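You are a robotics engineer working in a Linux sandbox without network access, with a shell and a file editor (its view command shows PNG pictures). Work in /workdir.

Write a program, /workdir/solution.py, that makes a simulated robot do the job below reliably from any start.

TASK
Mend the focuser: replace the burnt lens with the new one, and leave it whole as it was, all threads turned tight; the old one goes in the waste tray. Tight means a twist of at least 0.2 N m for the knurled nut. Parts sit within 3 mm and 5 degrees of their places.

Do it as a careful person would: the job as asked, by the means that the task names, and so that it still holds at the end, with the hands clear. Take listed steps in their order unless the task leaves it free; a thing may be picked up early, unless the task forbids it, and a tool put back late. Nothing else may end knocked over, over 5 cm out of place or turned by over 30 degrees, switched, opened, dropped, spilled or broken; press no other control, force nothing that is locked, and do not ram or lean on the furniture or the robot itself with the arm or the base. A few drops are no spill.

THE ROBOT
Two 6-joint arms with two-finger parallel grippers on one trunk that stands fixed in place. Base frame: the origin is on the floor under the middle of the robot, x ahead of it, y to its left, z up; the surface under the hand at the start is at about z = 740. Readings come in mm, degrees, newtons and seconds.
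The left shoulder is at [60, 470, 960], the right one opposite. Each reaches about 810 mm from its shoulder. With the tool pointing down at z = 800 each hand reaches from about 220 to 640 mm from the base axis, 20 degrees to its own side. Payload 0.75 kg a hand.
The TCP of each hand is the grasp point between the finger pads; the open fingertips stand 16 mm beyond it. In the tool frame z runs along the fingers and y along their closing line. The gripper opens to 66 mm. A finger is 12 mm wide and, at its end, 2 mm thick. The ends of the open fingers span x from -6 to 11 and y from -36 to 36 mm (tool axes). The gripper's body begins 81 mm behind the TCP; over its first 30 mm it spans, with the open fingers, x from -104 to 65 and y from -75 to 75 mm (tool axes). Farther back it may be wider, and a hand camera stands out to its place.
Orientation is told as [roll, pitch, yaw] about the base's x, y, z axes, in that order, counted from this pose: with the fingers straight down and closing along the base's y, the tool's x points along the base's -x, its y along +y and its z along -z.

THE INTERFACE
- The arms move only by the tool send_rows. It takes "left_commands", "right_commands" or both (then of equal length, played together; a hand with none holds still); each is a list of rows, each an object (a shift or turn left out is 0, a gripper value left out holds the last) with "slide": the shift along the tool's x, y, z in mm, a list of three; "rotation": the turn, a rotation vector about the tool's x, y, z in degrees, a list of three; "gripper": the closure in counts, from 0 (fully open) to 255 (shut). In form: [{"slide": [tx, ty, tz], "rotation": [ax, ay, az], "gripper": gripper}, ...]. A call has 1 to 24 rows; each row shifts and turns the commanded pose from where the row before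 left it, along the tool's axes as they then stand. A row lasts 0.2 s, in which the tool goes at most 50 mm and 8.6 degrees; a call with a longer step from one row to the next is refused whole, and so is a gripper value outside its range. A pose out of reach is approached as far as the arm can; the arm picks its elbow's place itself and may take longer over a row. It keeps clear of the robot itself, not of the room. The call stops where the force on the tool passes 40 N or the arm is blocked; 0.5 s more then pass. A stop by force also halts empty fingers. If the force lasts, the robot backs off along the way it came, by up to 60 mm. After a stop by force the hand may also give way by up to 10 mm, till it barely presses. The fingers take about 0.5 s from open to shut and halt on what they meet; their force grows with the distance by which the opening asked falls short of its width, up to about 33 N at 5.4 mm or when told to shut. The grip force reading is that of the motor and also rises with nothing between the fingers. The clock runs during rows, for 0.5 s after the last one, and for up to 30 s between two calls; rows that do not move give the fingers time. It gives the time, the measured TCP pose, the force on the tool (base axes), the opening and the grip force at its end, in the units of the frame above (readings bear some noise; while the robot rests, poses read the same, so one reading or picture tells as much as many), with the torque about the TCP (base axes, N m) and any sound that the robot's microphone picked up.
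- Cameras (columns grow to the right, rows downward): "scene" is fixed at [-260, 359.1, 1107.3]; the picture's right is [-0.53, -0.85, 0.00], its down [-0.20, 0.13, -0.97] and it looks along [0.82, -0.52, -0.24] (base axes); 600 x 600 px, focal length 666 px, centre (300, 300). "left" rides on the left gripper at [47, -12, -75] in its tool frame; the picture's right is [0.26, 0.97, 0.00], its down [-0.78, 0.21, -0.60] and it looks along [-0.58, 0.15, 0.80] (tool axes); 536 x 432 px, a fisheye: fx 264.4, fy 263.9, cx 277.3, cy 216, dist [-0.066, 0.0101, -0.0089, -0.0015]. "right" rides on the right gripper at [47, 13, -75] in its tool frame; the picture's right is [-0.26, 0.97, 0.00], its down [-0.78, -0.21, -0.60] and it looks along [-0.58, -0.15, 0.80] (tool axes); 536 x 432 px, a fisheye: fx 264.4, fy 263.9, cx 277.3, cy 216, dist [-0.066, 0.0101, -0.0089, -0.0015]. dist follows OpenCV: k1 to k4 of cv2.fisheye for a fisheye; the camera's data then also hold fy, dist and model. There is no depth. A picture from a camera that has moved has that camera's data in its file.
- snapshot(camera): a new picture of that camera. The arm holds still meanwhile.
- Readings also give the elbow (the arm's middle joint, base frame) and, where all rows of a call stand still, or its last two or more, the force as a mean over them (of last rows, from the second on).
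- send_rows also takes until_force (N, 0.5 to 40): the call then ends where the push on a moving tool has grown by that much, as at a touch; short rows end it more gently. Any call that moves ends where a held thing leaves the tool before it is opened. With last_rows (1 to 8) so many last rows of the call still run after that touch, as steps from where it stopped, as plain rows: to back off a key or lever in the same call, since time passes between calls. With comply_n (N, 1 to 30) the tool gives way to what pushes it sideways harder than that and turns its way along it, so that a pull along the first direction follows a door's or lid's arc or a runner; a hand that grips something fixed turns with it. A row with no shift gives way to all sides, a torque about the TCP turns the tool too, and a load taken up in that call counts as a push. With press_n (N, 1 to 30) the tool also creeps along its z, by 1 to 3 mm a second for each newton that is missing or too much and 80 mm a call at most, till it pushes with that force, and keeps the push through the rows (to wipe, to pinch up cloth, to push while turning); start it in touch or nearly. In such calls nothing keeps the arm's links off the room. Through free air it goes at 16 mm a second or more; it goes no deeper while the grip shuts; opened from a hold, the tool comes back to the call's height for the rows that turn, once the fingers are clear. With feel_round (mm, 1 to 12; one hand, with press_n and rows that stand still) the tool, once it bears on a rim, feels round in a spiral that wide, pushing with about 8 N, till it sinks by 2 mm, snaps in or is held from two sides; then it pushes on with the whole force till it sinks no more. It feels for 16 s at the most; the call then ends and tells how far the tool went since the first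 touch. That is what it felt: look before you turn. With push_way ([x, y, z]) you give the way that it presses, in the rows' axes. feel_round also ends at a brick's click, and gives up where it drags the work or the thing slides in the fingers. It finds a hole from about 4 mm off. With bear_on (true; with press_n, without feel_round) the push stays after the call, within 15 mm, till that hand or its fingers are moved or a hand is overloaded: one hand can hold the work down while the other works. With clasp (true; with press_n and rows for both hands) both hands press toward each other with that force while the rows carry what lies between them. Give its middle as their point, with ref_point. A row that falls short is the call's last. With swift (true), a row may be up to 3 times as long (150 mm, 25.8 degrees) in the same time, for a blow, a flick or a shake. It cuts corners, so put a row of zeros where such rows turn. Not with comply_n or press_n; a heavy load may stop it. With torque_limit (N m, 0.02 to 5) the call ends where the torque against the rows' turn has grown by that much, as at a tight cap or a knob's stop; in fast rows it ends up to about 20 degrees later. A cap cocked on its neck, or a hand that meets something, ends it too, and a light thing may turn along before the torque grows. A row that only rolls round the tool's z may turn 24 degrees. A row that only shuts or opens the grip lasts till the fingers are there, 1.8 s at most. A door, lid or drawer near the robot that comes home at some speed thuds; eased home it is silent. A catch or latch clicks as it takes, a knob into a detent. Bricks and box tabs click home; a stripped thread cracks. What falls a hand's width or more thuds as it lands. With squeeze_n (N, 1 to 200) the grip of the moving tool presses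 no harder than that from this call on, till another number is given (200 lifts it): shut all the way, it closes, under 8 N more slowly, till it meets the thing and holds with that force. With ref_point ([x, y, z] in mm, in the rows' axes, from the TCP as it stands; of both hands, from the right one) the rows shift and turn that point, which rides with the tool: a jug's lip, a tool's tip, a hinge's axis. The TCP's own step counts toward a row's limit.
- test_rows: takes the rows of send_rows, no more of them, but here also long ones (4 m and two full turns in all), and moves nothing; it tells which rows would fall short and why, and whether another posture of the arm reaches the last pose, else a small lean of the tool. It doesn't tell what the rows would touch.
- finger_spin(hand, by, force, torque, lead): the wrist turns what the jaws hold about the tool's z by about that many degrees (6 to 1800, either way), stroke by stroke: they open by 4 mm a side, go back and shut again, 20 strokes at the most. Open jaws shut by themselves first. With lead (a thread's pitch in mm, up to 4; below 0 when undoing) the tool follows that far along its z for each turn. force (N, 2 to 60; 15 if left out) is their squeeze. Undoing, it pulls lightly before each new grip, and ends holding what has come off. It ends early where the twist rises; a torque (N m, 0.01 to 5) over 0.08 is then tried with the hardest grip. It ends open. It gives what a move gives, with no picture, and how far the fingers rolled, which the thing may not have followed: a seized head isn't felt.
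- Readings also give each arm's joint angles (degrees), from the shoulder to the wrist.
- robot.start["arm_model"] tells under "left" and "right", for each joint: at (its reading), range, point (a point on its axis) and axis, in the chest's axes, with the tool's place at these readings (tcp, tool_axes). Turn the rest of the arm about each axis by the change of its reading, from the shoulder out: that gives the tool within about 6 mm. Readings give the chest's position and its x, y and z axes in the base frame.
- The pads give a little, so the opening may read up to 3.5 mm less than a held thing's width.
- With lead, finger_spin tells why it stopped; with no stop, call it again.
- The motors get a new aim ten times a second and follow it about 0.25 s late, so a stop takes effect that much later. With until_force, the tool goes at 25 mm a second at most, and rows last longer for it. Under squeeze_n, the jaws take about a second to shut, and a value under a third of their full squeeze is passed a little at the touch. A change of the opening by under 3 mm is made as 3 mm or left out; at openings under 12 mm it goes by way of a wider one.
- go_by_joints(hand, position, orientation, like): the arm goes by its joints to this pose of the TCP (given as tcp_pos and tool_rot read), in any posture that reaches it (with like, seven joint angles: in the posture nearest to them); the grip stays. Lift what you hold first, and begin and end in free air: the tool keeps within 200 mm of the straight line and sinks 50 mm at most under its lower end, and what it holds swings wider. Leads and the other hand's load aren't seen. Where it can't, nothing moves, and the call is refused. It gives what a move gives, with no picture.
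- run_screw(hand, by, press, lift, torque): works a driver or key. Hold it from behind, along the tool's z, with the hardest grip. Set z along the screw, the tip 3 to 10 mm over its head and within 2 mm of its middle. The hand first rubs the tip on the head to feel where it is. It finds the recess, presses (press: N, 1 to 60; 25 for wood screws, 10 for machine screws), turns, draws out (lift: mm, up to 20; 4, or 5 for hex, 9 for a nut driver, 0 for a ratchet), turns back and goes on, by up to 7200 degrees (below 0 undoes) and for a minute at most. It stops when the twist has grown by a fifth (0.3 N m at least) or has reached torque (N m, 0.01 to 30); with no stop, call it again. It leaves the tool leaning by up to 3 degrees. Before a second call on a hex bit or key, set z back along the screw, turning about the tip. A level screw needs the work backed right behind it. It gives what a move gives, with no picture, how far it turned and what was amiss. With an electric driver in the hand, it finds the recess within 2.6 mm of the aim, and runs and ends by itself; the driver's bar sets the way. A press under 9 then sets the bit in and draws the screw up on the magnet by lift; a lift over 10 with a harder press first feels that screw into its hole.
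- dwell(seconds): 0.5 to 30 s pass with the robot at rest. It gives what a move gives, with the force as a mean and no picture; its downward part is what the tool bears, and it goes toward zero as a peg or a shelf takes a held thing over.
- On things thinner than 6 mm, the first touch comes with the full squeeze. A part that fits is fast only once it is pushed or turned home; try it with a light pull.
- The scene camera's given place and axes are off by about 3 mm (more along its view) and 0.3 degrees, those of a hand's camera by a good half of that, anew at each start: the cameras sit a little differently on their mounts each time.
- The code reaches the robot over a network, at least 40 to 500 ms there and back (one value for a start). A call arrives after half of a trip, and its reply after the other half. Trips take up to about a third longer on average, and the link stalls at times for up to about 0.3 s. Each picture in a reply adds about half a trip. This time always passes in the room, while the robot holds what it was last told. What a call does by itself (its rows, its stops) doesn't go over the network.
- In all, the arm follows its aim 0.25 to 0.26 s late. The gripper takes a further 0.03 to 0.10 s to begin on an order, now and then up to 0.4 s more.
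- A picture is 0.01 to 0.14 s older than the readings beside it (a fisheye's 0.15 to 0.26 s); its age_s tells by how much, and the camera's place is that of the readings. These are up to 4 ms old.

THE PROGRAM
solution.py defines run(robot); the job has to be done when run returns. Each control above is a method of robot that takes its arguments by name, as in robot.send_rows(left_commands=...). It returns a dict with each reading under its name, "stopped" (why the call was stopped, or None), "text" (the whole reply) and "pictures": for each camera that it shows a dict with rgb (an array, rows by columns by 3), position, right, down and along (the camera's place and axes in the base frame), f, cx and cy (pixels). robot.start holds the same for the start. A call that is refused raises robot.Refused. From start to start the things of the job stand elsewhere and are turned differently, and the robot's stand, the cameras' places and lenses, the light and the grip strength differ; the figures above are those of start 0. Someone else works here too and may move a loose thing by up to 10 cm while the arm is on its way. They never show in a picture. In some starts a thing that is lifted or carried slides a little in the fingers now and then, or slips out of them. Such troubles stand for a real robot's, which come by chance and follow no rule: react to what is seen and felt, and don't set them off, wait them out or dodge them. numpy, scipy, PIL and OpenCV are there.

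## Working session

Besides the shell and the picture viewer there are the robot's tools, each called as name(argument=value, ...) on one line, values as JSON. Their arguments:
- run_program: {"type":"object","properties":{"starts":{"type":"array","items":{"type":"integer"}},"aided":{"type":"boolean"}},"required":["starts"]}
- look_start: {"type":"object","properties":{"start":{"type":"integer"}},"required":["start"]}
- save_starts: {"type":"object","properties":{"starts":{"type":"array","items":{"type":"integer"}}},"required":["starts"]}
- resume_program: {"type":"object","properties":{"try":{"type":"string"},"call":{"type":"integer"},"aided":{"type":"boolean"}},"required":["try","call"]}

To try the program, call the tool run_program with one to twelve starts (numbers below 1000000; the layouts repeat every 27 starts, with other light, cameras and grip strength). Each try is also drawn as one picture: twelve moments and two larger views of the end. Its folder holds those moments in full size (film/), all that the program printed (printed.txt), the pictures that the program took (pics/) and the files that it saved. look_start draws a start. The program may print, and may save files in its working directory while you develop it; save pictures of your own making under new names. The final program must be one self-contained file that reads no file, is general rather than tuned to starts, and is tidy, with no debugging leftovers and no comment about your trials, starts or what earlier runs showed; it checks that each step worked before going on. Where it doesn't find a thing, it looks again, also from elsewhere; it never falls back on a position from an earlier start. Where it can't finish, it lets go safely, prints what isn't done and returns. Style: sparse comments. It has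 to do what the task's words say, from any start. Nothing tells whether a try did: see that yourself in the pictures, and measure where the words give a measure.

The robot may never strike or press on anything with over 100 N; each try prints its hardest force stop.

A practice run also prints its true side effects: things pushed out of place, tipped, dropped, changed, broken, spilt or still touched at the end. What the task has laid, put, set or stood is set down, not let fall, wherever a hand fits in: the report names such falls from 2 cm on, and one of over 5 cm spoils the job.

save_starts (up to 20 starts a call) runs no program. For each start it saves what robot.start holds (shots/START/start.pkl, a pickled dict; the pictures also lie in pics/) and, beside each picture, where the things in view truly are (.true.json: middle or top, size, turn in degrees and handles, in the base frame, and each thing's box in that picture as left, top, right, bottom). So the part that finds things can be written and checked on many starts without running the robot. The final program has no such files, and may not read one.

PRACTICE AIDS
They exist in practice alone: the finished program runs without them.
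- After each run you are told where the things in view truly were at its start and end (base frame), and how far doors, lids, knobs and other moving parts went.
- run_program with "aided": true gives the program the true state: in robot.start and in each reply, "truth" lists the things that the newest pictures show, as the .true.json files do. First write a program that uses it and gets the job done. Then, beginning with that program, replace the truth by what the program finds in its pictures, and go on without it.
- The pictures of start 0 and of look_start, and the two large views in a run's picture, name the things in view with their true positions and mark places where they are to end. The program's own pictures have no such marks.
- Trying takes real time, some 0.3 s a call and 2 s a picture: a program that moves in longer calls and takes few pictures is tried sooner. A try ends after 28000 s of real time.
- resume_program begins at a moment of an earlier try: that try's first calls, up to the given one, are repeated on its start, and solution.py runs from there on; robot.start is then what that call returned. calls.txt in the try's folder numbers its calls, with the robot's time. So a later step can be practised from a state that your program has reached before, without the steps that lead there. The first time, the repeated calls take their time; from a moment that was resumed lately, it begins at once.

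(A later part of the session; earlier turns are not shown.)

View /workdir/tmp/scene0.png

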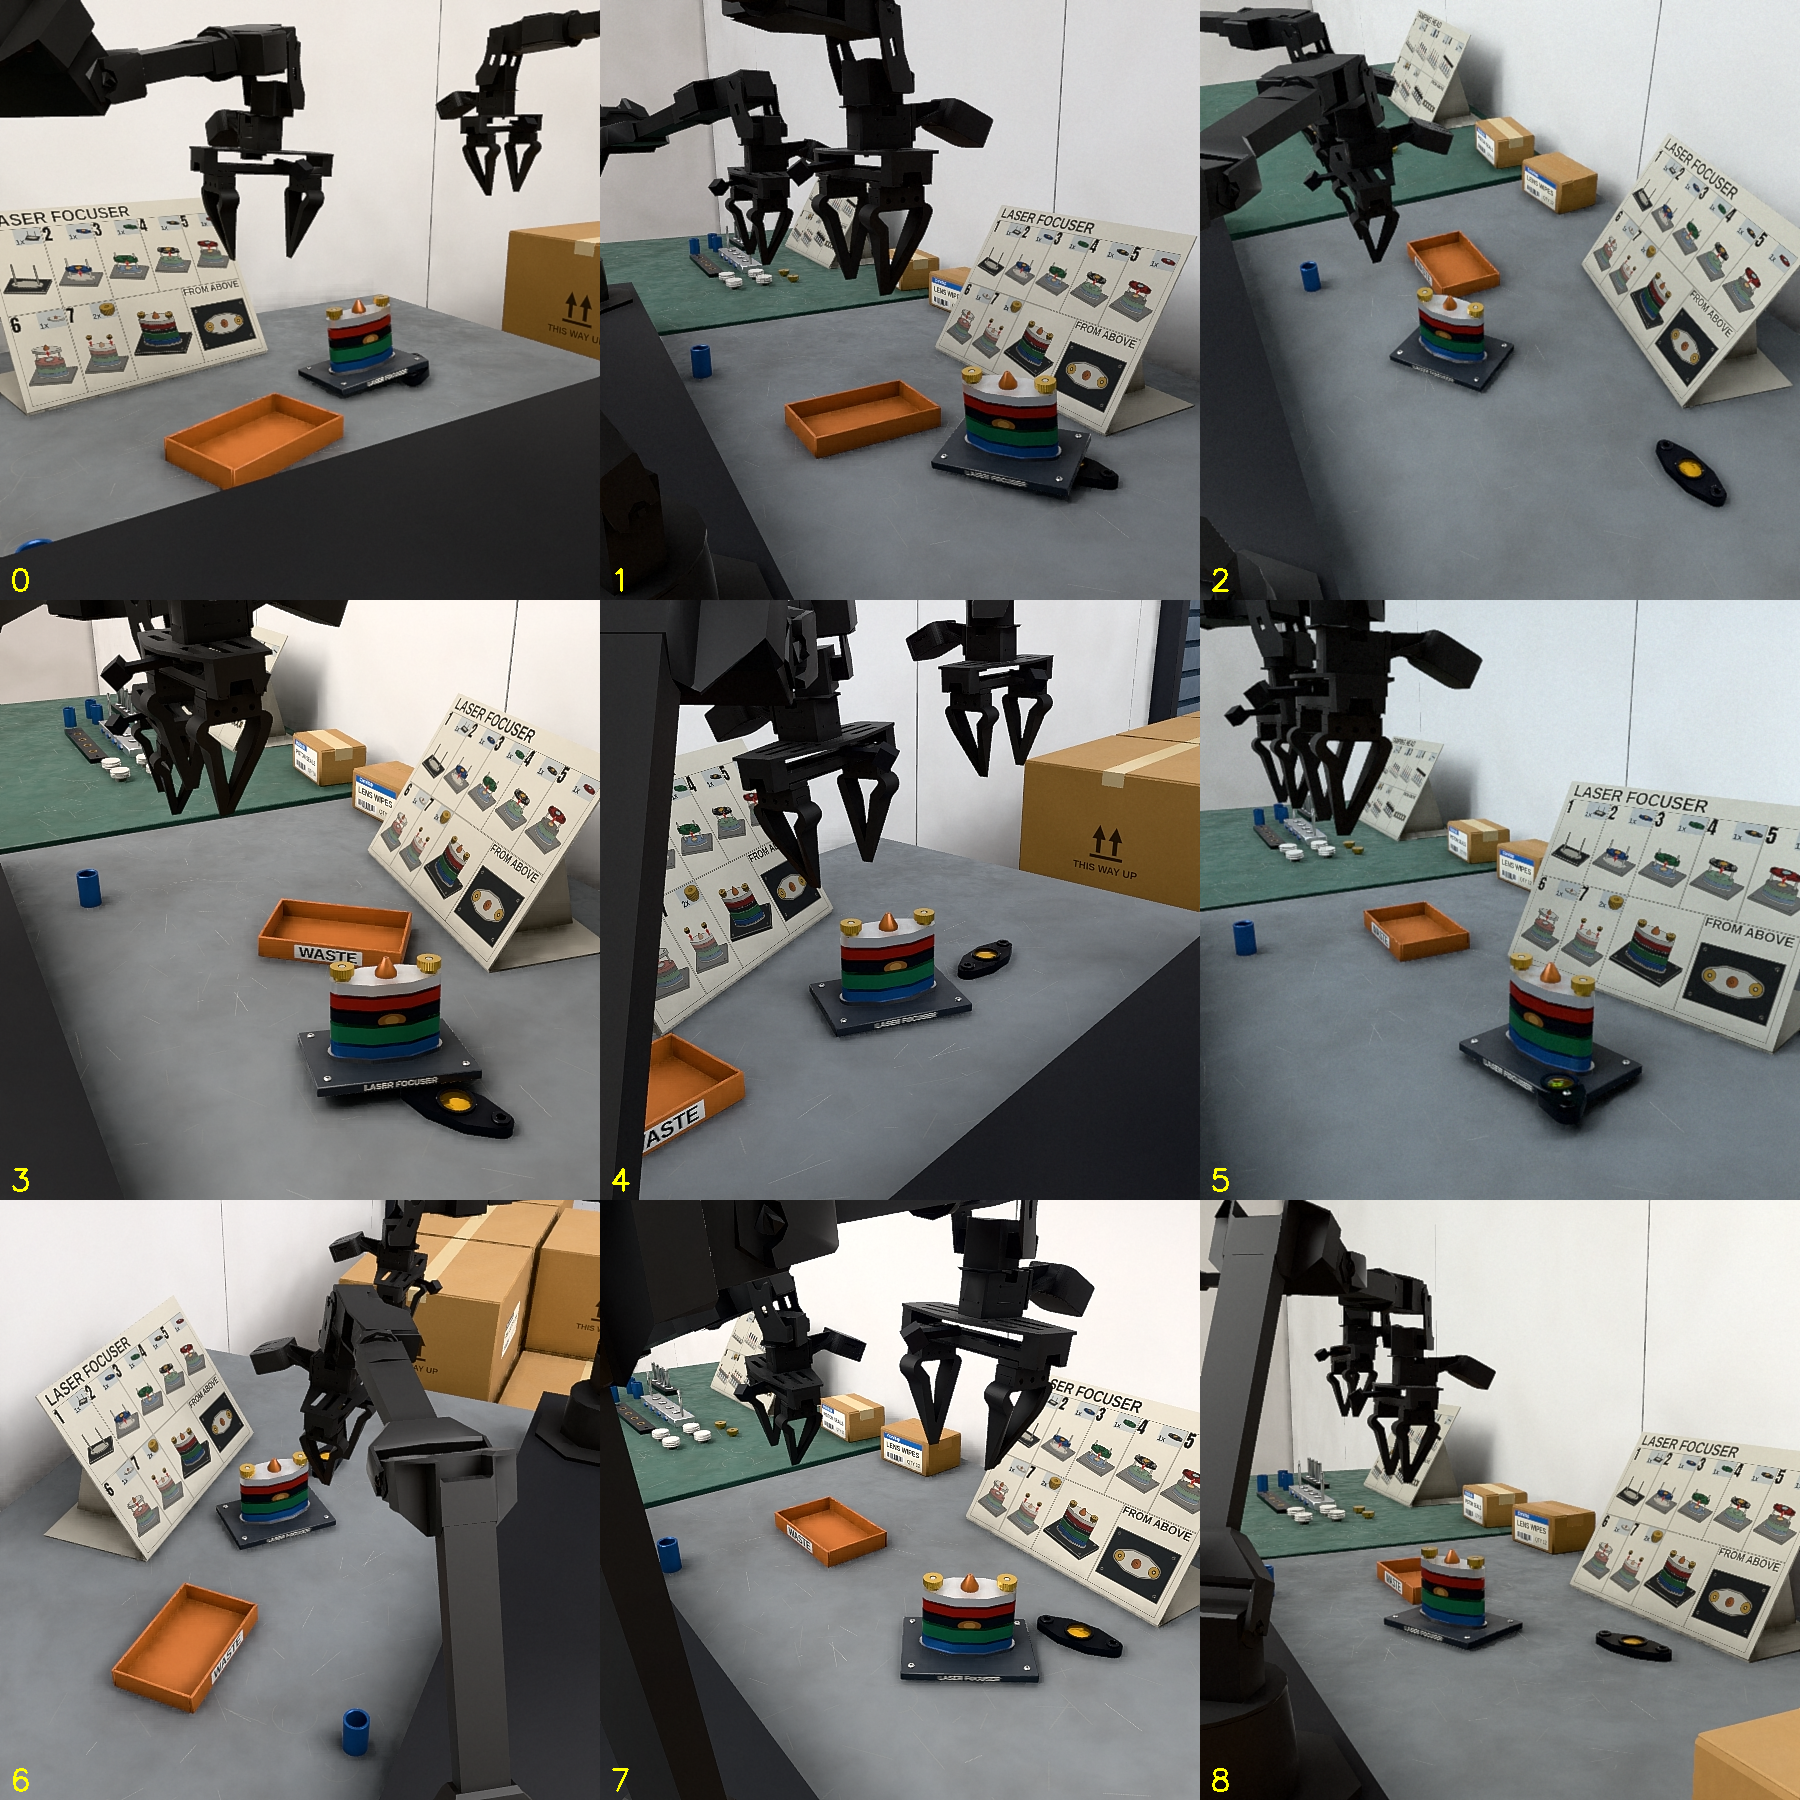

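View /workdir/tmp/scene1.png

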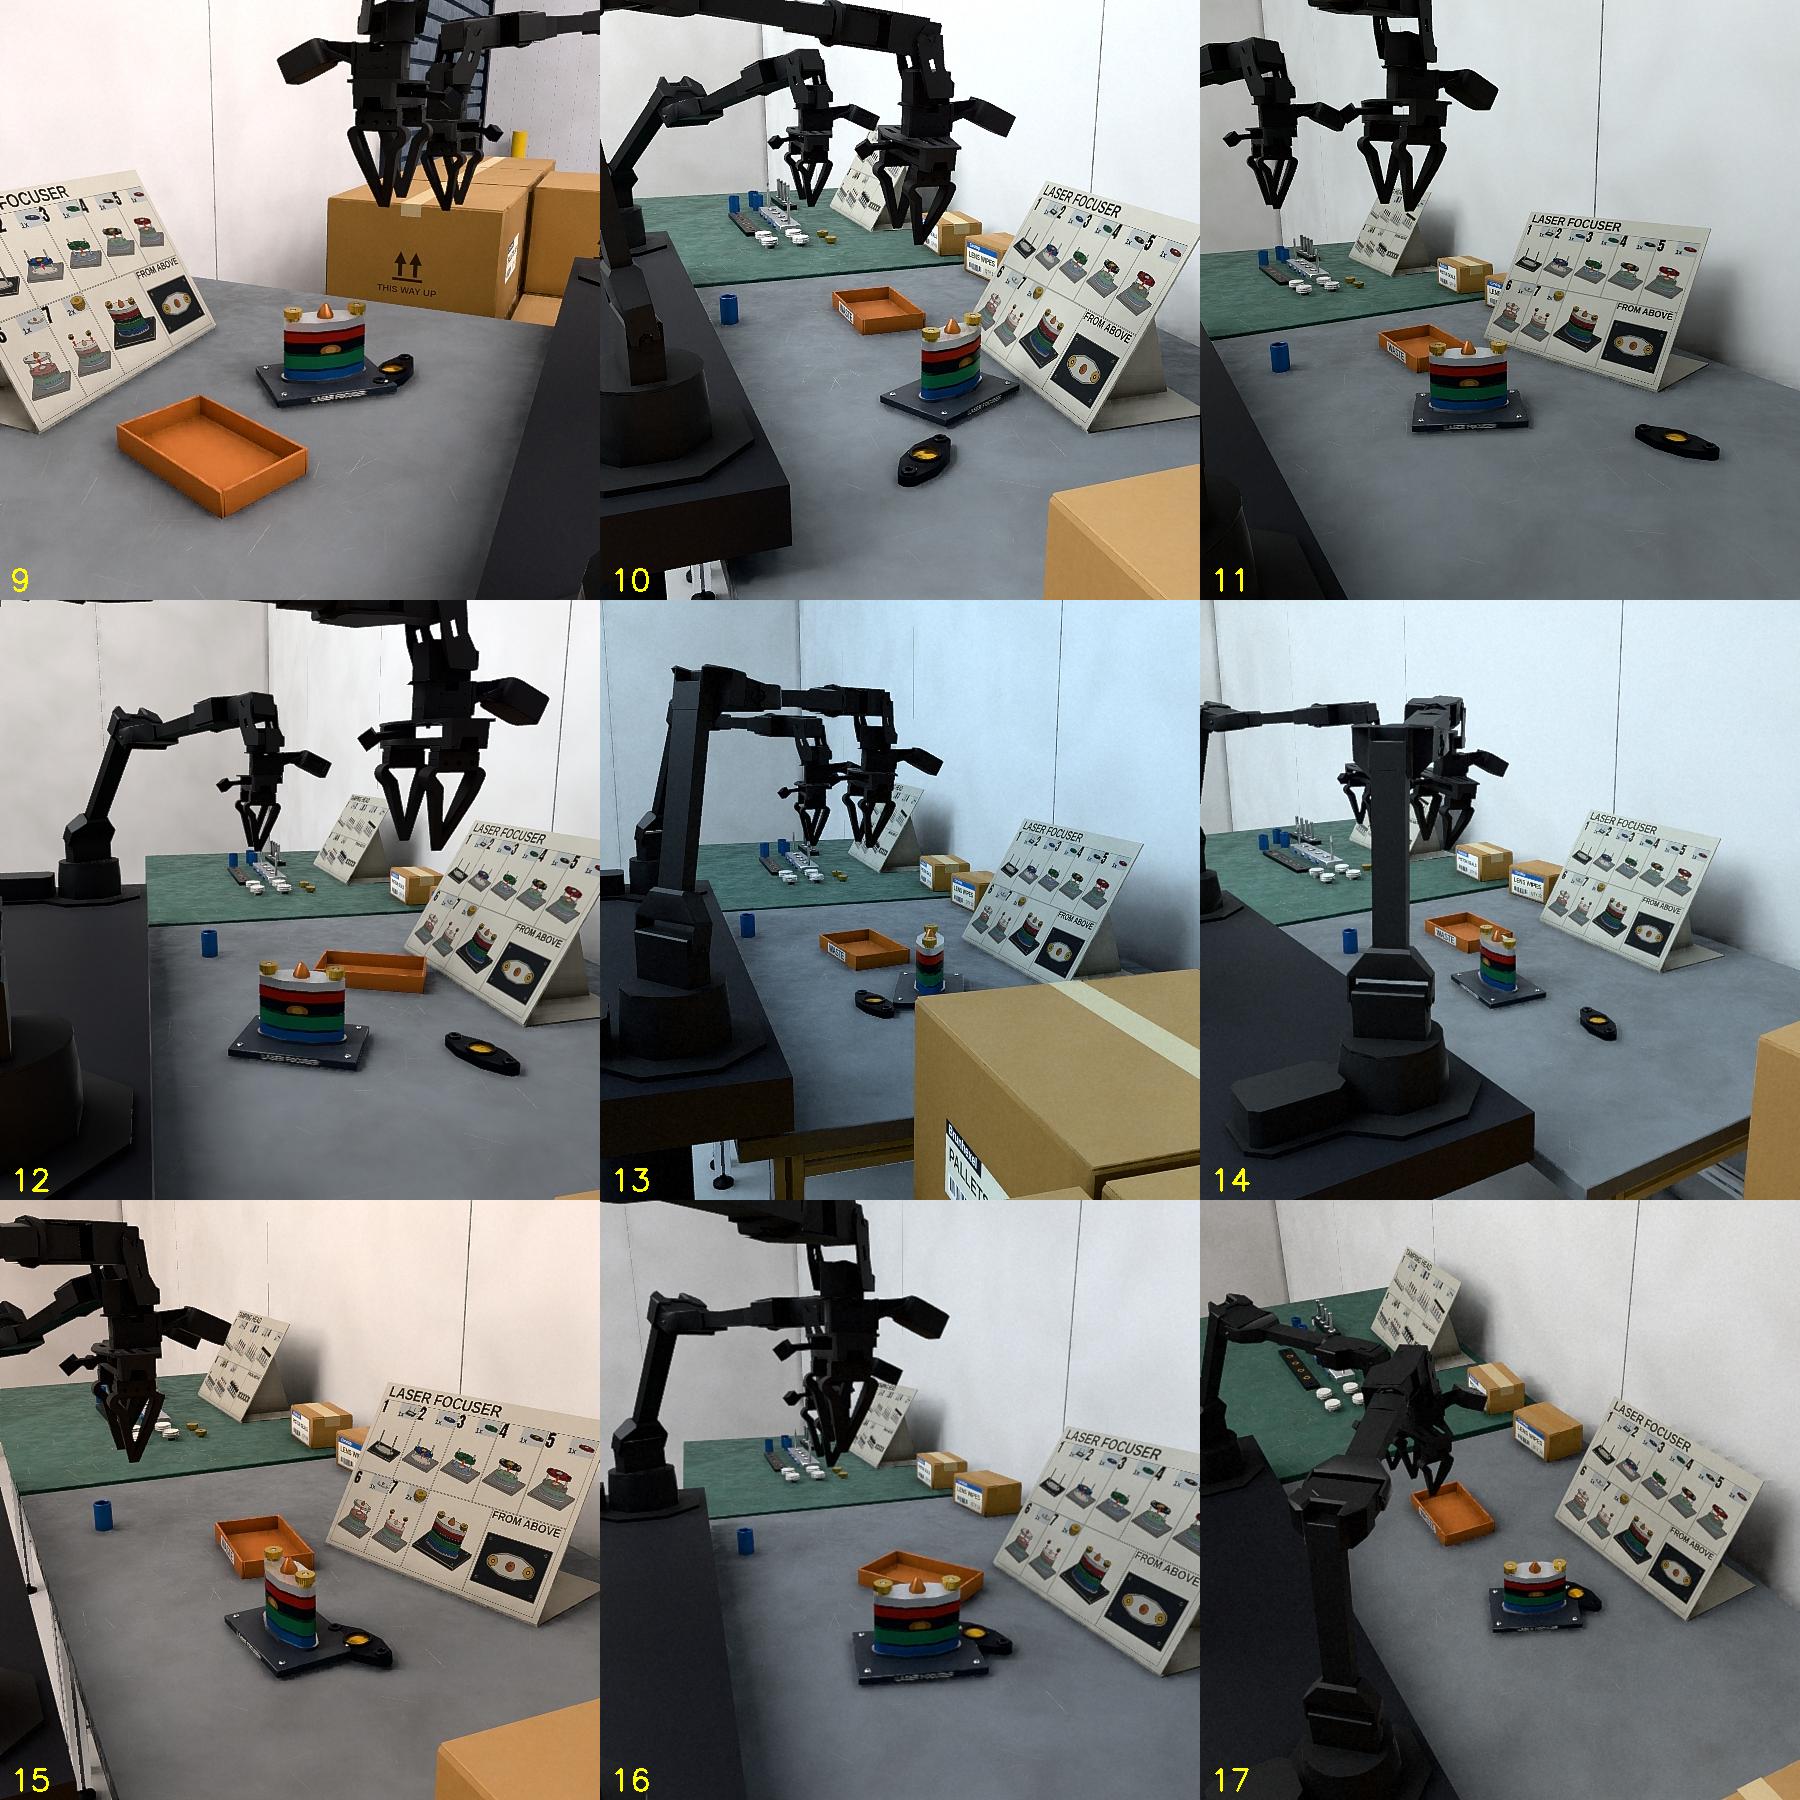

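View /workdir/tmp/scene2.png

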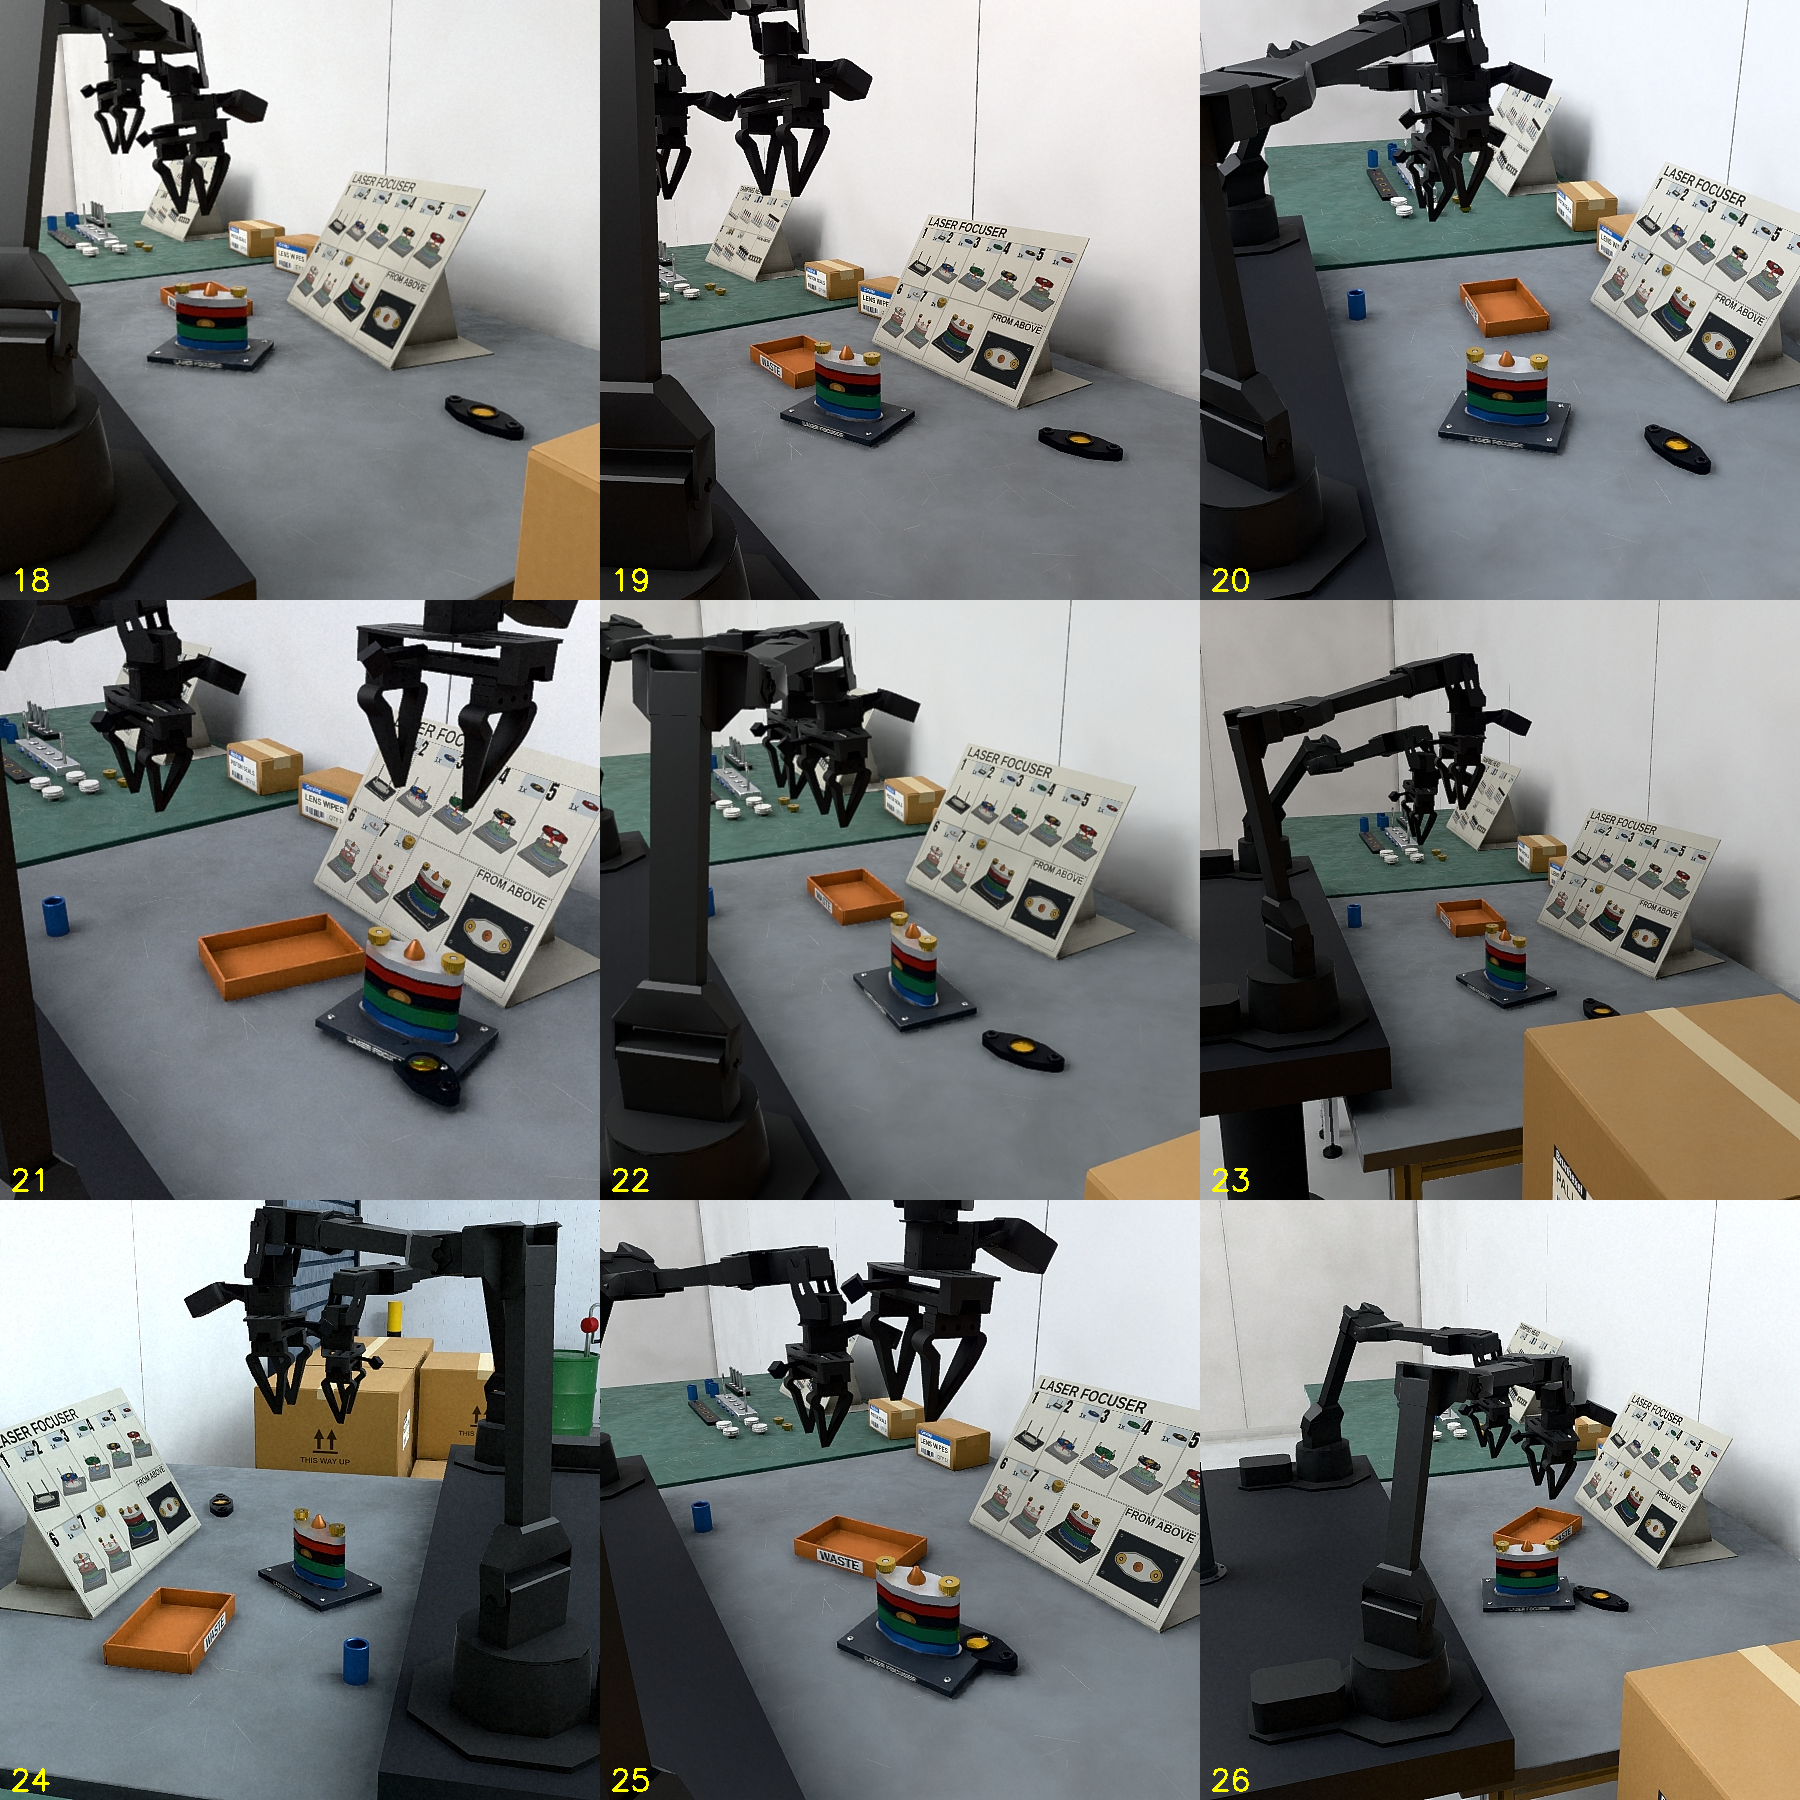

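```bash
cd /workdir; cat > tools/crop.py <<'E'
import pickle,numpy as np,cv2,json
ims=[]
for s in [0,1,3,5,9,15,16,17,21,25,26,7]:
    d=pickle.load(open(f'shots/{s}/start.pkl','rb'))
    im=d['pictures']['scene']['rgb'][:,:,::-1].copy()
    B=[t['box'] for t in json.load(open(f'shots/{s}/pics/000_scene.true.json'))['things'] if t['name'] in('lens','service stand')]
    B=np.array(B); x0,y0=B[:,:2].min(0); x1,y1=B[:,2:].max(0)
    cx,cy=(x0+x1)/2,(y0+y1)/2; h=max(x1-x0,y1-y0)/2+5
    M=np.array([[200/h,0,200-cx*200/h],[0,200/h,200-cy*200/h]])
    c=cv2.warpAffine(im,M,(400,400),flags=cv2.INTER_CUBIC)
    c=(255*(c/255.)**0.6).astype(np.uint8)
    cv2.putText(c,str(s),(10,390),0,1,(0,255,255),2)
    ims.append(c)
cv2.imwrite('tmp/crop.png',np.vstack([np.hstack(ims[i*4:i*4+4]) for i in range(3)]))
E
python3 tools/crop.py
```

```text
(no output)
```

View /workdir/tmp/crop.png

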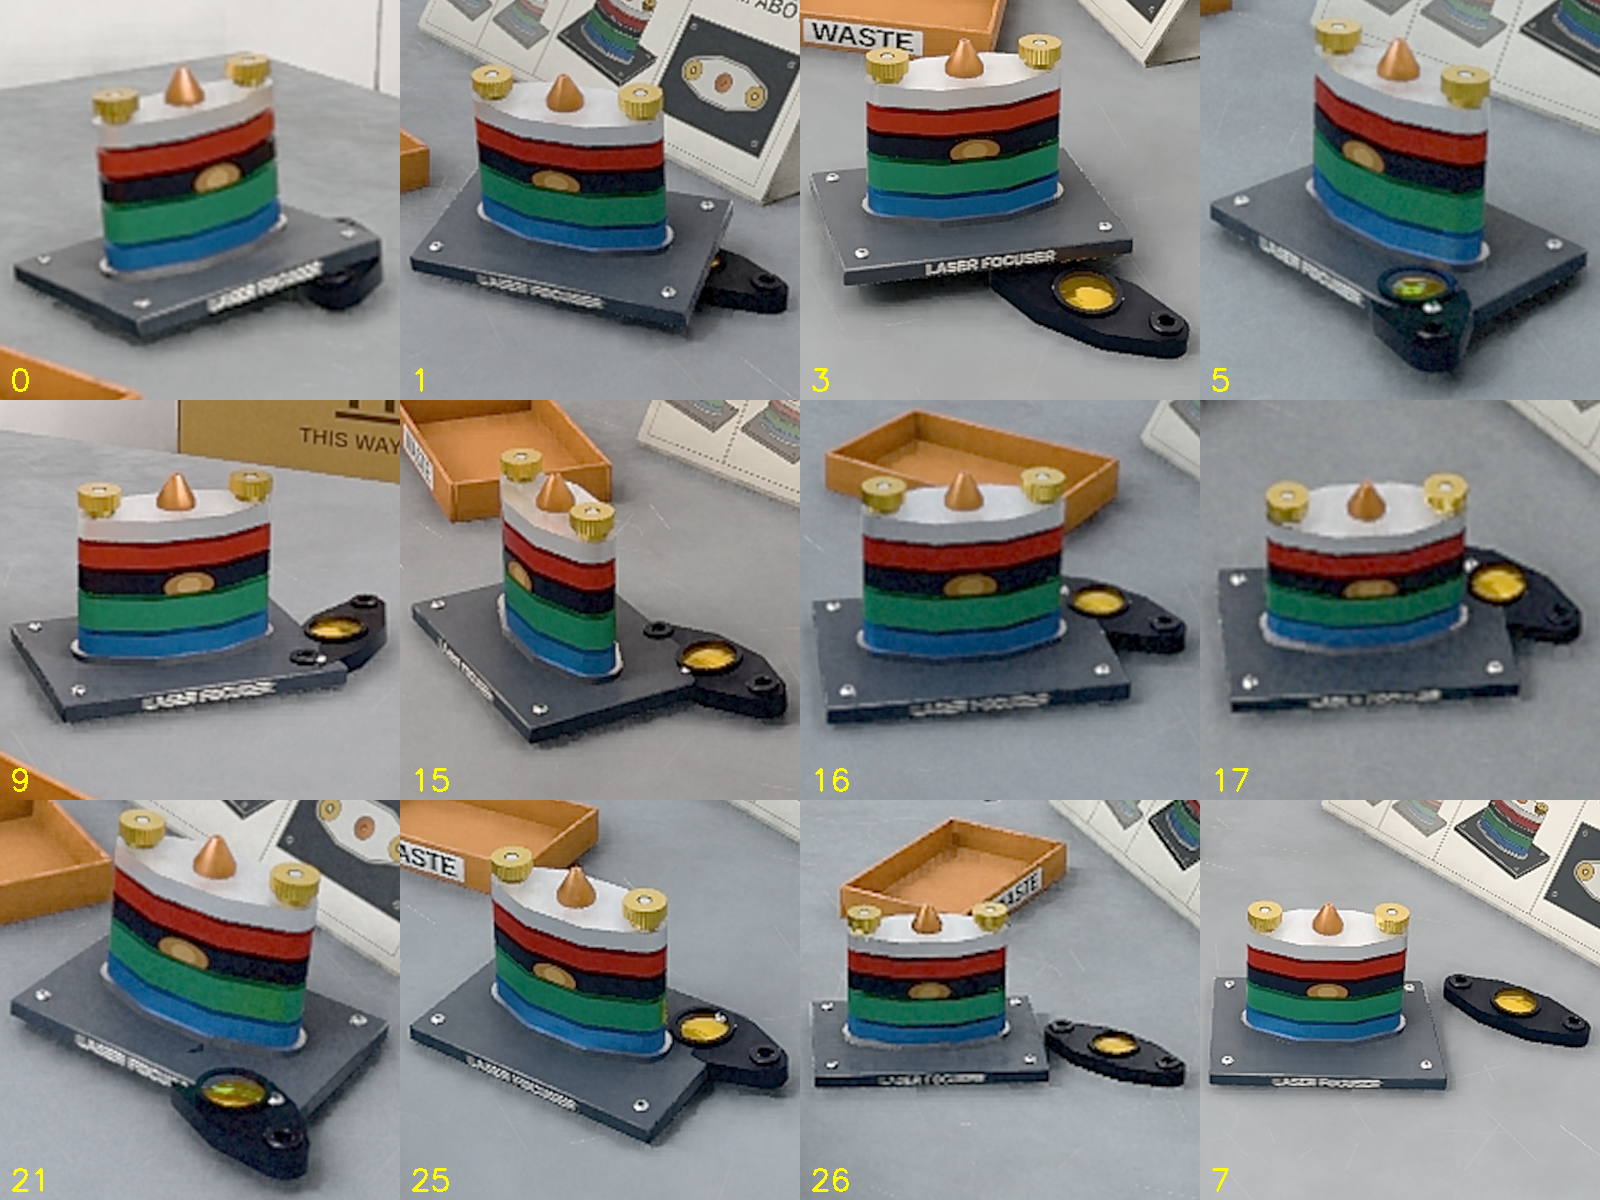

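```bash
cd /workdir; cat > solution.py <<'E'
import numpy as np, os, pickle, sys
from scipy.spatial.transform import Rotation as Rot
R0=np.diag([-1.,1,-1])
def rot(rpy): return Rot.from_euler('xyz',rpy,degrees=True).as_matrix()@R0
class Arm:
    def __init__(s,robot,side):
        s.r=robot; s.side=side; s.take(robot.start); s.cp=s.p.copy(); s.cR=s.R.copy()
    def take(s,d):
        s.d=d; s.p=np.array(d[s.side+'_tcp_pos']); s.R=rot(d[s.side+'_tool_rot'])
    def go(s,p,R,step=30,**kw):
        p=np.array(p,float)
        rv=Rot.from_matrix(s.cR.T@R).as_rotvec()
        n=int(max(1,np.ceil(np.linalg.norm(p-s.cp)/step),np.ceil(np.degrees(np.linalg.norm(rv))/8)))
        rows=[];dp=(p-s.cp)/n
        for i in range(n):
            rows.append(dict(slide=list(map(float,s.cR.T@dp)),rotation=list(map(float,np.degrees(rv/n)))))
            s.cR=s.cR@Rot.from_rotvec(rv/n).as_matrix()
        s.cp=p
        for i in range(0,n,24):
            d=s.r.send_rows(**{s.side+'_commands':rows[i:i+24]},**kw); s.take(d)
        print('cmd',s.cp.round(1),'err',(s.p-s.cp).round(1),'rot',np.degrees(Rot.from_matrix(s.R@s.cR.T).as_rotvec()).round(1),'F',d[s.side+'_wrist_force'],d['stopped'],d['clock'],list(d['pictures']))
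        return d
def run(robot):
    print(os.getcwd(),__file__ if '__file__' in globals() else None,os.listdir('.'),os.path.exists('/workdir/tools'))
    print([a for a in dir(robot) if not a.startswith('_')])
    T={t['name']:t for t in robot.start['truth']}
    c=np.array(T['nozzle plate']['centre']); yaw=T['nozzle plate']['yaw']
    a=Arm(robot,'right'); l=Arm(robot,'left')
    d=l.go([300,300,1030],rot([0,0,0]))
    print(d['text']); print(d.keys())
    log=[]
    def snap():
        d=robot.snapshot(camera='right'); log.append(d); return d
    y=(yaw+90)%180-90
    for p,yy in [([c[0],c[1],980],0),([c[0],c[1],920],0),([c[0],c[1],920],y),([c[0],c[1],885],y),([c[0]-60,c[1],900],0)]:
        a.go(p,rot([0,0,yy])); d=snap()
    print(d['text'])
    for i in range(3): a.go(a.cp,a.cR)
    for ax in range(3):
        for sg in (1,-1):
            for i in range(6):
                a.go(a.cp+np.eye(3)[ax]*sg*2,a.cR)
    c=np.array(T['lens']['centre']); 
    a.go([c[0],c[1],920],rot([0,0,T['lens']['yaw']])); 
    a.go([c[0],c[1],830],a.cR); snap()
    a.go([c[0],c[1],790],a.cR); snap()
    pickle.dump(log,open('log.pkl','wb'))
E
```

```text
(no output)
```

run_program(starts=[4], aided=true)

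```text
start 4: the program ran to its end; ended at 47 s after 55 calls; force stops 0; side effects: none; picture: runs/004_start4/film.png
truly, at the start (base frame, mm): service stand middle [468.0, -157.0, 797.0], turned -120.0 degrees; collimator middle [468.0, -157.0, 766.0], turned -120.0 degrees; spacer block middle [468.0, -157.0, 785.0], turned -120.0 degrees; lens middle [438.0, -326.0, 748.0], turned -88.0 degrees; cover glass middle [468.0, -157.0, 820.0], turned -120.0 degrees; nozzle plate middle [468.0, -157.0, 843.0], turned -120.0 degrees; knurled nut middle [491.0, -117.0, 847.0], turned -120.0 degrees; knurled nut middle [445.0, -197.0, 847.0], turned -120.0 degrees; burnt lens middle [468.0, -157.0, 804.0], turned -120.0 degrees; waste tray top [510.0, 180.0, 744.0], turned -90.0 degrees; cylinder barrel middle [245.0, 240.0, 765.0], turned -81.0 degrees; waste tray middle [510.0, 180.0, 755.0], turned -90.0 degrees
truly, at the end (base frame, mm): service stand middle [468.0, -157.0, 797.0], turned -120.0 degrees; collimator middle [468.0, -157.0, 766.0], turned -120.0 degrees; spacer block middle [468.0, -157.0, 785.0], turned -120.0 degrees; lens middle [394.0, -291.0, 748.0], turned -88.0 degrees; cover glass middle [468.0, -157.0, 820.0], turned -120.0 degrees; nozzle plate middle [468.0, -157.0, 843.0], turned -120.0 degrees; knurled nut middle [491.0, -117.0, 847.0], turned -120.0 degrees; knurled nut middle [445.0, -197.0, 847.0], turned -120.0 degrees; burnt lens middle [468.0, -157.0, 804.0], turned -120.0 degrees; waste tray top [510.0, 180.0, 744.0], turned -90.0 degrees; cylinder barrel middle [245.0, 240.0, 765.0], turned -81.0 degrees; waste tray middle [510.0, 180.0, 755.0], turned -90.0 degrees; leaflet middle [766.0, -104.0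, 873.0], turned -73.0 degrees
[0.5, -0.3, -1.9] None 24.6 []
cmd [ 408. -151.  900.] err [-1.3 -2.3 -7.8] rot [-0.7  0.9  0.2] F [-2.8, -3.1, -2.1] None 25.4 []
cmd [ 408. -149.  900.] err [-1.2 -2.  -5.5] rot [-0.6  0.7  0.2] F [-4.1, -3.9, -1.6] None 26.2 []
cmd [ 408. -147.  900.] err [-0.6 -1.6 -2.8] rot [-0.4  0.4  0.1] F [-4.7, -4.7, -1.3] None 27.0 []
cmd [ 408. -145.  900.] err [-0.2 -1.8 -1.2] rot [-0.2  0.2  0.1] F [-5.0, -4.9, -0.8] None 27.8 []
cmd [ 408. -147.  900.] err [ 0.   0.9 -0.3] rot [-0.1  0.2  0.1] F [1.5, -0.3, 0.5] None 28.6 []
cmd [ 408. -149.  900.] err [-0.1  1.6 -1.8] rot [-0.2  0.2  0.1] F [3.7, 3.7, 1.0] None 29.4 []
cmd [ 408. -151.  900.] err [ 0.4  1.2 -2.9] rot [-0.3  0.4  0.1] F [4.2, 3.5, 0.4] None 30.2 []
cmd [ 408. -153.  900.] err [ 0.6  1.2 -4.8] rot [-0.5  0.5  0.1] F [4.3, 4.9, 0.0] None 31.0 []
cmd [ 408. -155.  900.] err [ 0.5  1.1 -7.1] rot [-0.6  0.7  0.1] F [5.6, 5.4, 0.3] None 31.8 []
cmd [ 408. -157.  900.] err [-0.7  1.2 -9.3] rot [-0.8  0.9  0.1] F [5.8, 6.6, -0.5] None 32.6 []
cmd [ 408. -157.  902.] err [ -0.7   1.  -11.3] rot [-0.8  0.9  0.1] F [4.0, 4.2, -1.1] None 33.4 []
cmd [ 408. -157.  904.] err [ -1.5   0.6 -13.3] rot [-0.9  1.1  0.1] F [2.9, 3.6, -2.3] None 34.2 []
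cmd [ 408. -157.  906.] err [ -1.8  -0.6 -15. ] rot [-1.2  1.3  0.1] F [1.1, 2.5, -3.3] None 35.0 []
cmd [ 408. -157.  908.] err [ -2.5  -1.4 -16.4] rot [-1.3  1.5  0.1] F [-0.3, 0.1, -3.7] None 35.8 []
cmd [ 408. -157.  910.] err [ -2.5  -1.5 -16.9] rot [-1.4  1.6  0.1] F [-0.3, 0.4, -3.6] None 36.5 []
cmd [ 408. -157.  912.] err [ -2.8  -1.4 -16.1] rot [-1.3  1.4  0.1] F [0.3, 0.3, -3.0] None 37.3 []
cmd [ 408. -157.  910.] err [ -2.6  -1.3 -13.7] rot [-1.3  1.4  0.1] F [2.2, 1.9, -2.4] None 38.1 []
cmd [ 408. -157.  908.] err [ -2.1  -1.2 -11.4] rot [-1.2  1.3  0.1] F [2.2, 3.3, -1.4] None 38.9 []
cmd [ 408. -157.  906.] err [-1.   0.  -9.5] rot [-0.9  1.   0.1] F [5.4, 5.6, 0.0] None 39.7 []
cmd [ 408. -157.  904.] err [-0.9  0.1 -7.5] rot [-0.8  0.9  0.1] F [3.7, 4.1, -0.2] None 40.5 []
cmd [ 408. -157.  902.] err [-0.1  0.6 -5.6] rot [-0.6  0.7  0.1] F [4.2, 3.9, 0.9] None 41.3 []
cmd [ 408. -157.  900.] err [-0.1  0.5 -5.2] rot [-0.5  0.6  0.1] F [4.5, 4.4, 1.1] None 42.1 []
cmd [ 438. -326.  920.] err [-1.6  1.6 -8. ] rot [-0.3  1.2  0.8] F [7.4, 2.5, -0.7] None 44.9 []
cmd [ 438. -326.  830.] err [4.8 2.6 7.6] rot [ 0.5 -0.7  0.4] F [1.4, 0.9, 2.2] None 46.1 []
cmd [ 438. -326.  790.] err [4.2 2.4 6.5] rot [ 0.4 -0.7  0.4] F [1.0, 0.3, 2.8] None 47.2 []
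```

```bash
cd /workdir; ls runs/004_start4 runs/004_start4/pics; head -80 runs/004_start4/printed.txt | cut -c1-400; head -5 runs/004_start4/calls.txt
```

```text
runs/004_start4:
calls.txt
film
film.png
log.pkl
pics
printed.txt
solution.py

runs/004_start4/pics:
000_left.json
000_left.png
000_right.json
000_right.png
000_scene.json
000_scene.png
003_right.json
003_right.png
006_right.json
006_right.png
008_right.json
008_right.png
010_right.json
010_right.png
013_right.json
013_right.png
061_right.json
061_right.png
063_right.json
063_right.png
/workdir/runs/004_start4 solution.py ['.link', 'solution.py', 'printed.txt', 'pics'] True
['Refused', 'start']
cmd [ 300.  300. 1030.] err [ 0.5 -5.1 -2.5] rot [-0.   0.5  0. ] F [4.5, -3.4, 1.3] None 2.4 []
clock: 2.4
left_tcp_pos: [300.5, 294.9, 1027.5]
left_tool_rot: [0.0, 0.5, 0.0]
left_wrist_force: [4.5, -3.4, 1.3]
left_wrist_torque: [-0.03, -0.12, 0.01]
left_width: 66.0
left_gripper_force: 0.0
left_joint angles: [35.9, -10.9, 0.0, 108.3, 0.3, 83.1, 35.8]
left_elbow: [61.0, 469.1, 1266.0]
right_tcp_pos: [359.0, -214.2, 1049.3]
right_tool_rot: [-0.4, 0.5, 0.1]
right_wrist_force: [-0.5, 0.3, 0.8]
right_wrist_torque: [0.03, -0.04, 0.01]
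right_width: 66.0
right_gripper_force: 0.0
right_joint angles: [40.5, 7.1, 0.0, 83.2, 0.0, 90.4, 40.4]
right_elbow: [133.0, -408.1, 1250.0]
left joints allow a turn about the tool's z of: [210.0, -140.0]
chest position: [0.0, 0.0, 960.2]
chest axes: [[1.0, 0.0, 0.0], [0.0, 1.0, 0.0], [0.0, 0.0, 1.0]]
dict_keys(['stopped', 'text', 'clock', 'left_tcp_pos', 'left_tool_rot', 'left_wrist_force', 'left_wrist_torque', 'left_width', 'left_gripper_force', 'left_joint angles', 'left_elbow', 'right_tcp_pos', 'right_tool_rot', 'right_wrist_force', 'right_wrist_torque', 'right_width', 'right_gripper_force', 'right_joint angles', 'right_elbow', "left joints allow a turn about the tool's z of", 'chest positi
cmd [ 468. -157.  980.] err [-4.4 -2.3  4.3] rot [-0.1  0.1  0.1] F [-7.7, -6.3, -3.1] None 4.0 []
cmd [ 468. -157.  920.] err [-0.7  0.2  8.6] rot [ 0.3 -0.5  0.1] F [1.5, 1.1, 2.1] None 5.1 []
cmd [ 468. -157.  920.] err [-1.1  0.3  1.5] rot [ 0.1  0.1 -0.2] F [-5.7, -4.0, -1.0] None 7.5 []
cmd [ 468. -157.  885.] err [1.8 2.6 9.5] rot [ 0.5 -0.5  0.1] F [1.1, 1.1, 1.9] None 8.7 []
cmd [ 408. -157.  900.] err [  0.6  -0.4 -10.6] rot [-1.1  1.3  0.4] F [7.2, 6.3, 0.6] None 11.0 []
taken
cmd [ 408. -157.  900.] err [  0.1  -0.4 -10.4] rot [-1.1  1.3  0.2] F [7.2, 5.1, -1.2] None 11.9 []
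cmd [ 408. -157.  900.] err [  0.2  -0.4 -10.6] rot [-1.1  1.3  0.2] F [6.5, 5.8, -0.8] None 12.7 []
cmd [ 408. -157.  900.] err [  0.1  -0.4 -10.5] rot [-1.1  1.3  0.2] F [5.4, 5.4, -0.7] None 13.5 []
cmd [ 410. -157.  900.] err [ -2.   -0.5 -10.4] rot [-1.1  1.3  0.2] F [2.2, 1.7, -1.2] None 14.3 []
cmd [ 412. -157.  900.] err [ -3.9  -1.1 -10.1] rot [-1.   1.3  0.1] F [-2.1, -1.6, -2.9] None 15.1 []
cmd [ 414. -157.  900.] err [-3.  -1.2 -8.1] rot [-0.8  1.   0.1] F [-2.8, -2.4, -2.1] None 15.9 []
cmd [ 416. -157.  900.] err [-2.2 -1.1 -6.1] rot [-0.6  0.7  0. ] F [-3.7, -3.7, -2.0] None 16.7 []
cmd [ 418. -157.  900.] err [-2.3 -0.8 -4.1] rot [-0.4  0.5  0. ] F [-4.5, -2.8, -1.9] None 17.5 []
cmd [ 420. -157.  900.] err [-2.  -0.7 -1.5] rot [-0.2  0.3  0. ] F [-5.2, -4.4, -2.4] None 18.3 []
cmd [ 418. -157.  900.] err [ 0.2 -0.5 -1.2] rot [-0.2  0.3  0. ] F [-1.3, -0.3, 0.3] None 19.1 []
cmd [ 416. -157.  900.] err [ 1.  -0.3 -1.9] rot [-0.3  0.4  0.1] F [4.8, 3.1, 1.6] None 19.9 []
cmd [ 414. -157.  900.] err [ 1.  -0.3 -3.5] rot [-0.4  0.6  0.1] F [5.2, 3.6, 1.2] None 20.7 []
cmd [ 412. -157.  900.] err [ 0.4 -1.3 -6.7] rot [-0.7  0.9  0.1] F [5.9, 4.6, 0.0] None 21.4 []
cmd [ 410. -157.  900.] err [ 0.7 -0.6 -7.8] rot [-0.8  0.9  0.1] F [7.2, 5.5, 0.0] None 22.2 []
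cmd [ 408. -157.  900.] err [ 0.8 -0.3 -9.5] rot [-0.8  1.   0.2] F [6.6, 5.0, 0.0] None 23.0 []
cmd [ 408. -155.  900.] err [ 0.1 -1.8 -9.7] rot [-0.8  1.   0.2] F [4.2, 3.5, -1.2] None 23.8 []
cmd [ 408. -153.  900.] err [-0.6 -2.7 -9.6] rot [-0.8  1.   0.2] F [0.5, -0.3, -1.9] None 24.6 []
cmd [ 408. -151.  900.] err [-1.3 -2.3 -7.8] rot [-0.7  0.9  0.2] F [-2.8, -3.1, -2.1] None 25.4 []
cmd [ 408. -149.  900.] err [-1.2 -2.  -5.5] rot [-0.6  0.7  0.2] F [-4.1, -3.9, -1.6] None 26.2 []
cmd [ 408. -147.  900.] err [-0.6 -1.6 -2.8] rot [-0.4  0.4  0.1] F [-4.7, -4.7, -1.3] None 27.0 []
cmd [ 408. -145.  900.] err [-0.2 -1.8 -1.2] rot [-0.2  0.2  0.1] F [-5.0, -4.9, -0.8] None 27.8 []
cmd [ 408. -147.  900.] err [ 0.   0.9 -0.3] rot [-0.1  0.2  0.1] F [1.5, -0.3, 0.5] None 28.6 []
cmd [ 408. -149.  900.] err [-0.1  1.6 -1.8] rot [-0.2  0.2  0.1] F [3.7, 3.7, 1.0] None 29.4 []
cmd [ 408. -151.  900.] err [ 0.4  1.2 -2.9] rot [-0.3  0.4  0.1] F [4.2, 3.5, 0.4] None 30.2 []
cmd [ 408. -153.  900.] err [ 0.6  1.2 -4.8] rot [-0.5  0.5  0.1] F [4.3, 4.9, 0.0] None 31.0 []
cmd [ 408. -155.  900.] err [ 0.5  1.1 -7.1] rot [-0.6  0.7  0.1] F [5.6, 5.4, 0.3] None 31.8 []
cmd [ 408. -157.  900.] err [-0.7  1.2 -9.3] rot [-0.8  0.9  0.1] F [5.8, 6.6, -0.5] None 32.6 []
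cmd [ 408. -157.  902.] err [ -0.7   1.  -11.3] rot [-0.8  0.9  0.1] F [4.0, 4.2, -1.1] None 33.4 []
cmd [ 408. -157.  904.] err [ -1.5   0.6 -13.3] rot [-0.9  1.1  0.1] F [2.9, 3.6, -2.3] None 34.2 []
cmd [ 408. -157.  906.] err [ -1.8  -0.6 -15. ] rot [-1.2  1.3  0.1] F [1.1, 2.5, -3.3] None 35.0 []
cmd [ 408. -157.  908.] err [ -2.5  -1.4 -16.4] rot [-1.3  1.5  0.1] F [-0.3, 0.1, -3.7] None 35.8 []
cmd [ 408. -157.  910.] err [ -2.5  -1.5 -16.9] rot [-1.4  1.6  0.1] F [-0.3, 0.4, -3.6] None 36.5 []
cmd [ 408. -157.  912.] err [ -2.8  -1.4 -16.1] rot [-1.3  1.4  0.1] F [0.3, 0.3, -3.0] None 37.3 []
cmd [ 408. -157.  910.] err [ -2.6  -1.3 -13.7] rot [-1.3  1.4  0.1] F [2.2, 1.9, -2.4] None 38.1 []
cmd [ 408. -157.  908.] err [ -2.1  -1.2 -11.4] rot [-1.2  1.3  0.1] F [2.2, 3.3, -1.4] None 38.9 []
cmd [ 408. -157.  906.] err [-1.   0.  -9.5] rot [-0.9  1.   0.1] F [5.4, 5.6, 0.0] None 39.7 []
cmd [ 408. -157.  904.] err [-0.9  0.1 -7.5] rot [-0.8  0.9  0.1] F [3.7, 4.1, -0.2] None 40.5 []
cmd [ 408. -157.  902.] err [-0.1  0.6 -5.6] rot [-0.6  0.7  0.1] F [4.2, 3.9, 0.9] None 41.3 []
cmd [ 408. -157.  900.] err [-0.1  0.5 -5.2] rot [-0.5  0.6  0.1] F [4.5, 4.4, 1.1] None 42.1 []
cmd [ 438. -326.  920.] err [-1.6  1.6 -8. ] rot [-0.3  1.2  0.8] F [7.4, 2.5, -0.7] None 44.9 []
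cmd [ 438. -326.  830.] err [4.8 2.6 7.6] rot [ 0.5 -0.7  0.4] F [1.4, 0.9, 2.2] None 46.1 []
cmd [ 438. -326.  790.] err [4.2 2.4 6.5] rot [ 0.4 -0.7  0.4] F [1.0, 0.3, 2.8] None 47.2 []
1 2.4 s send_rows
2 4.0 s send_rows
3 4.1 s snapshot
4 5.1 s send_rows
5 5.2 s snapshot
```

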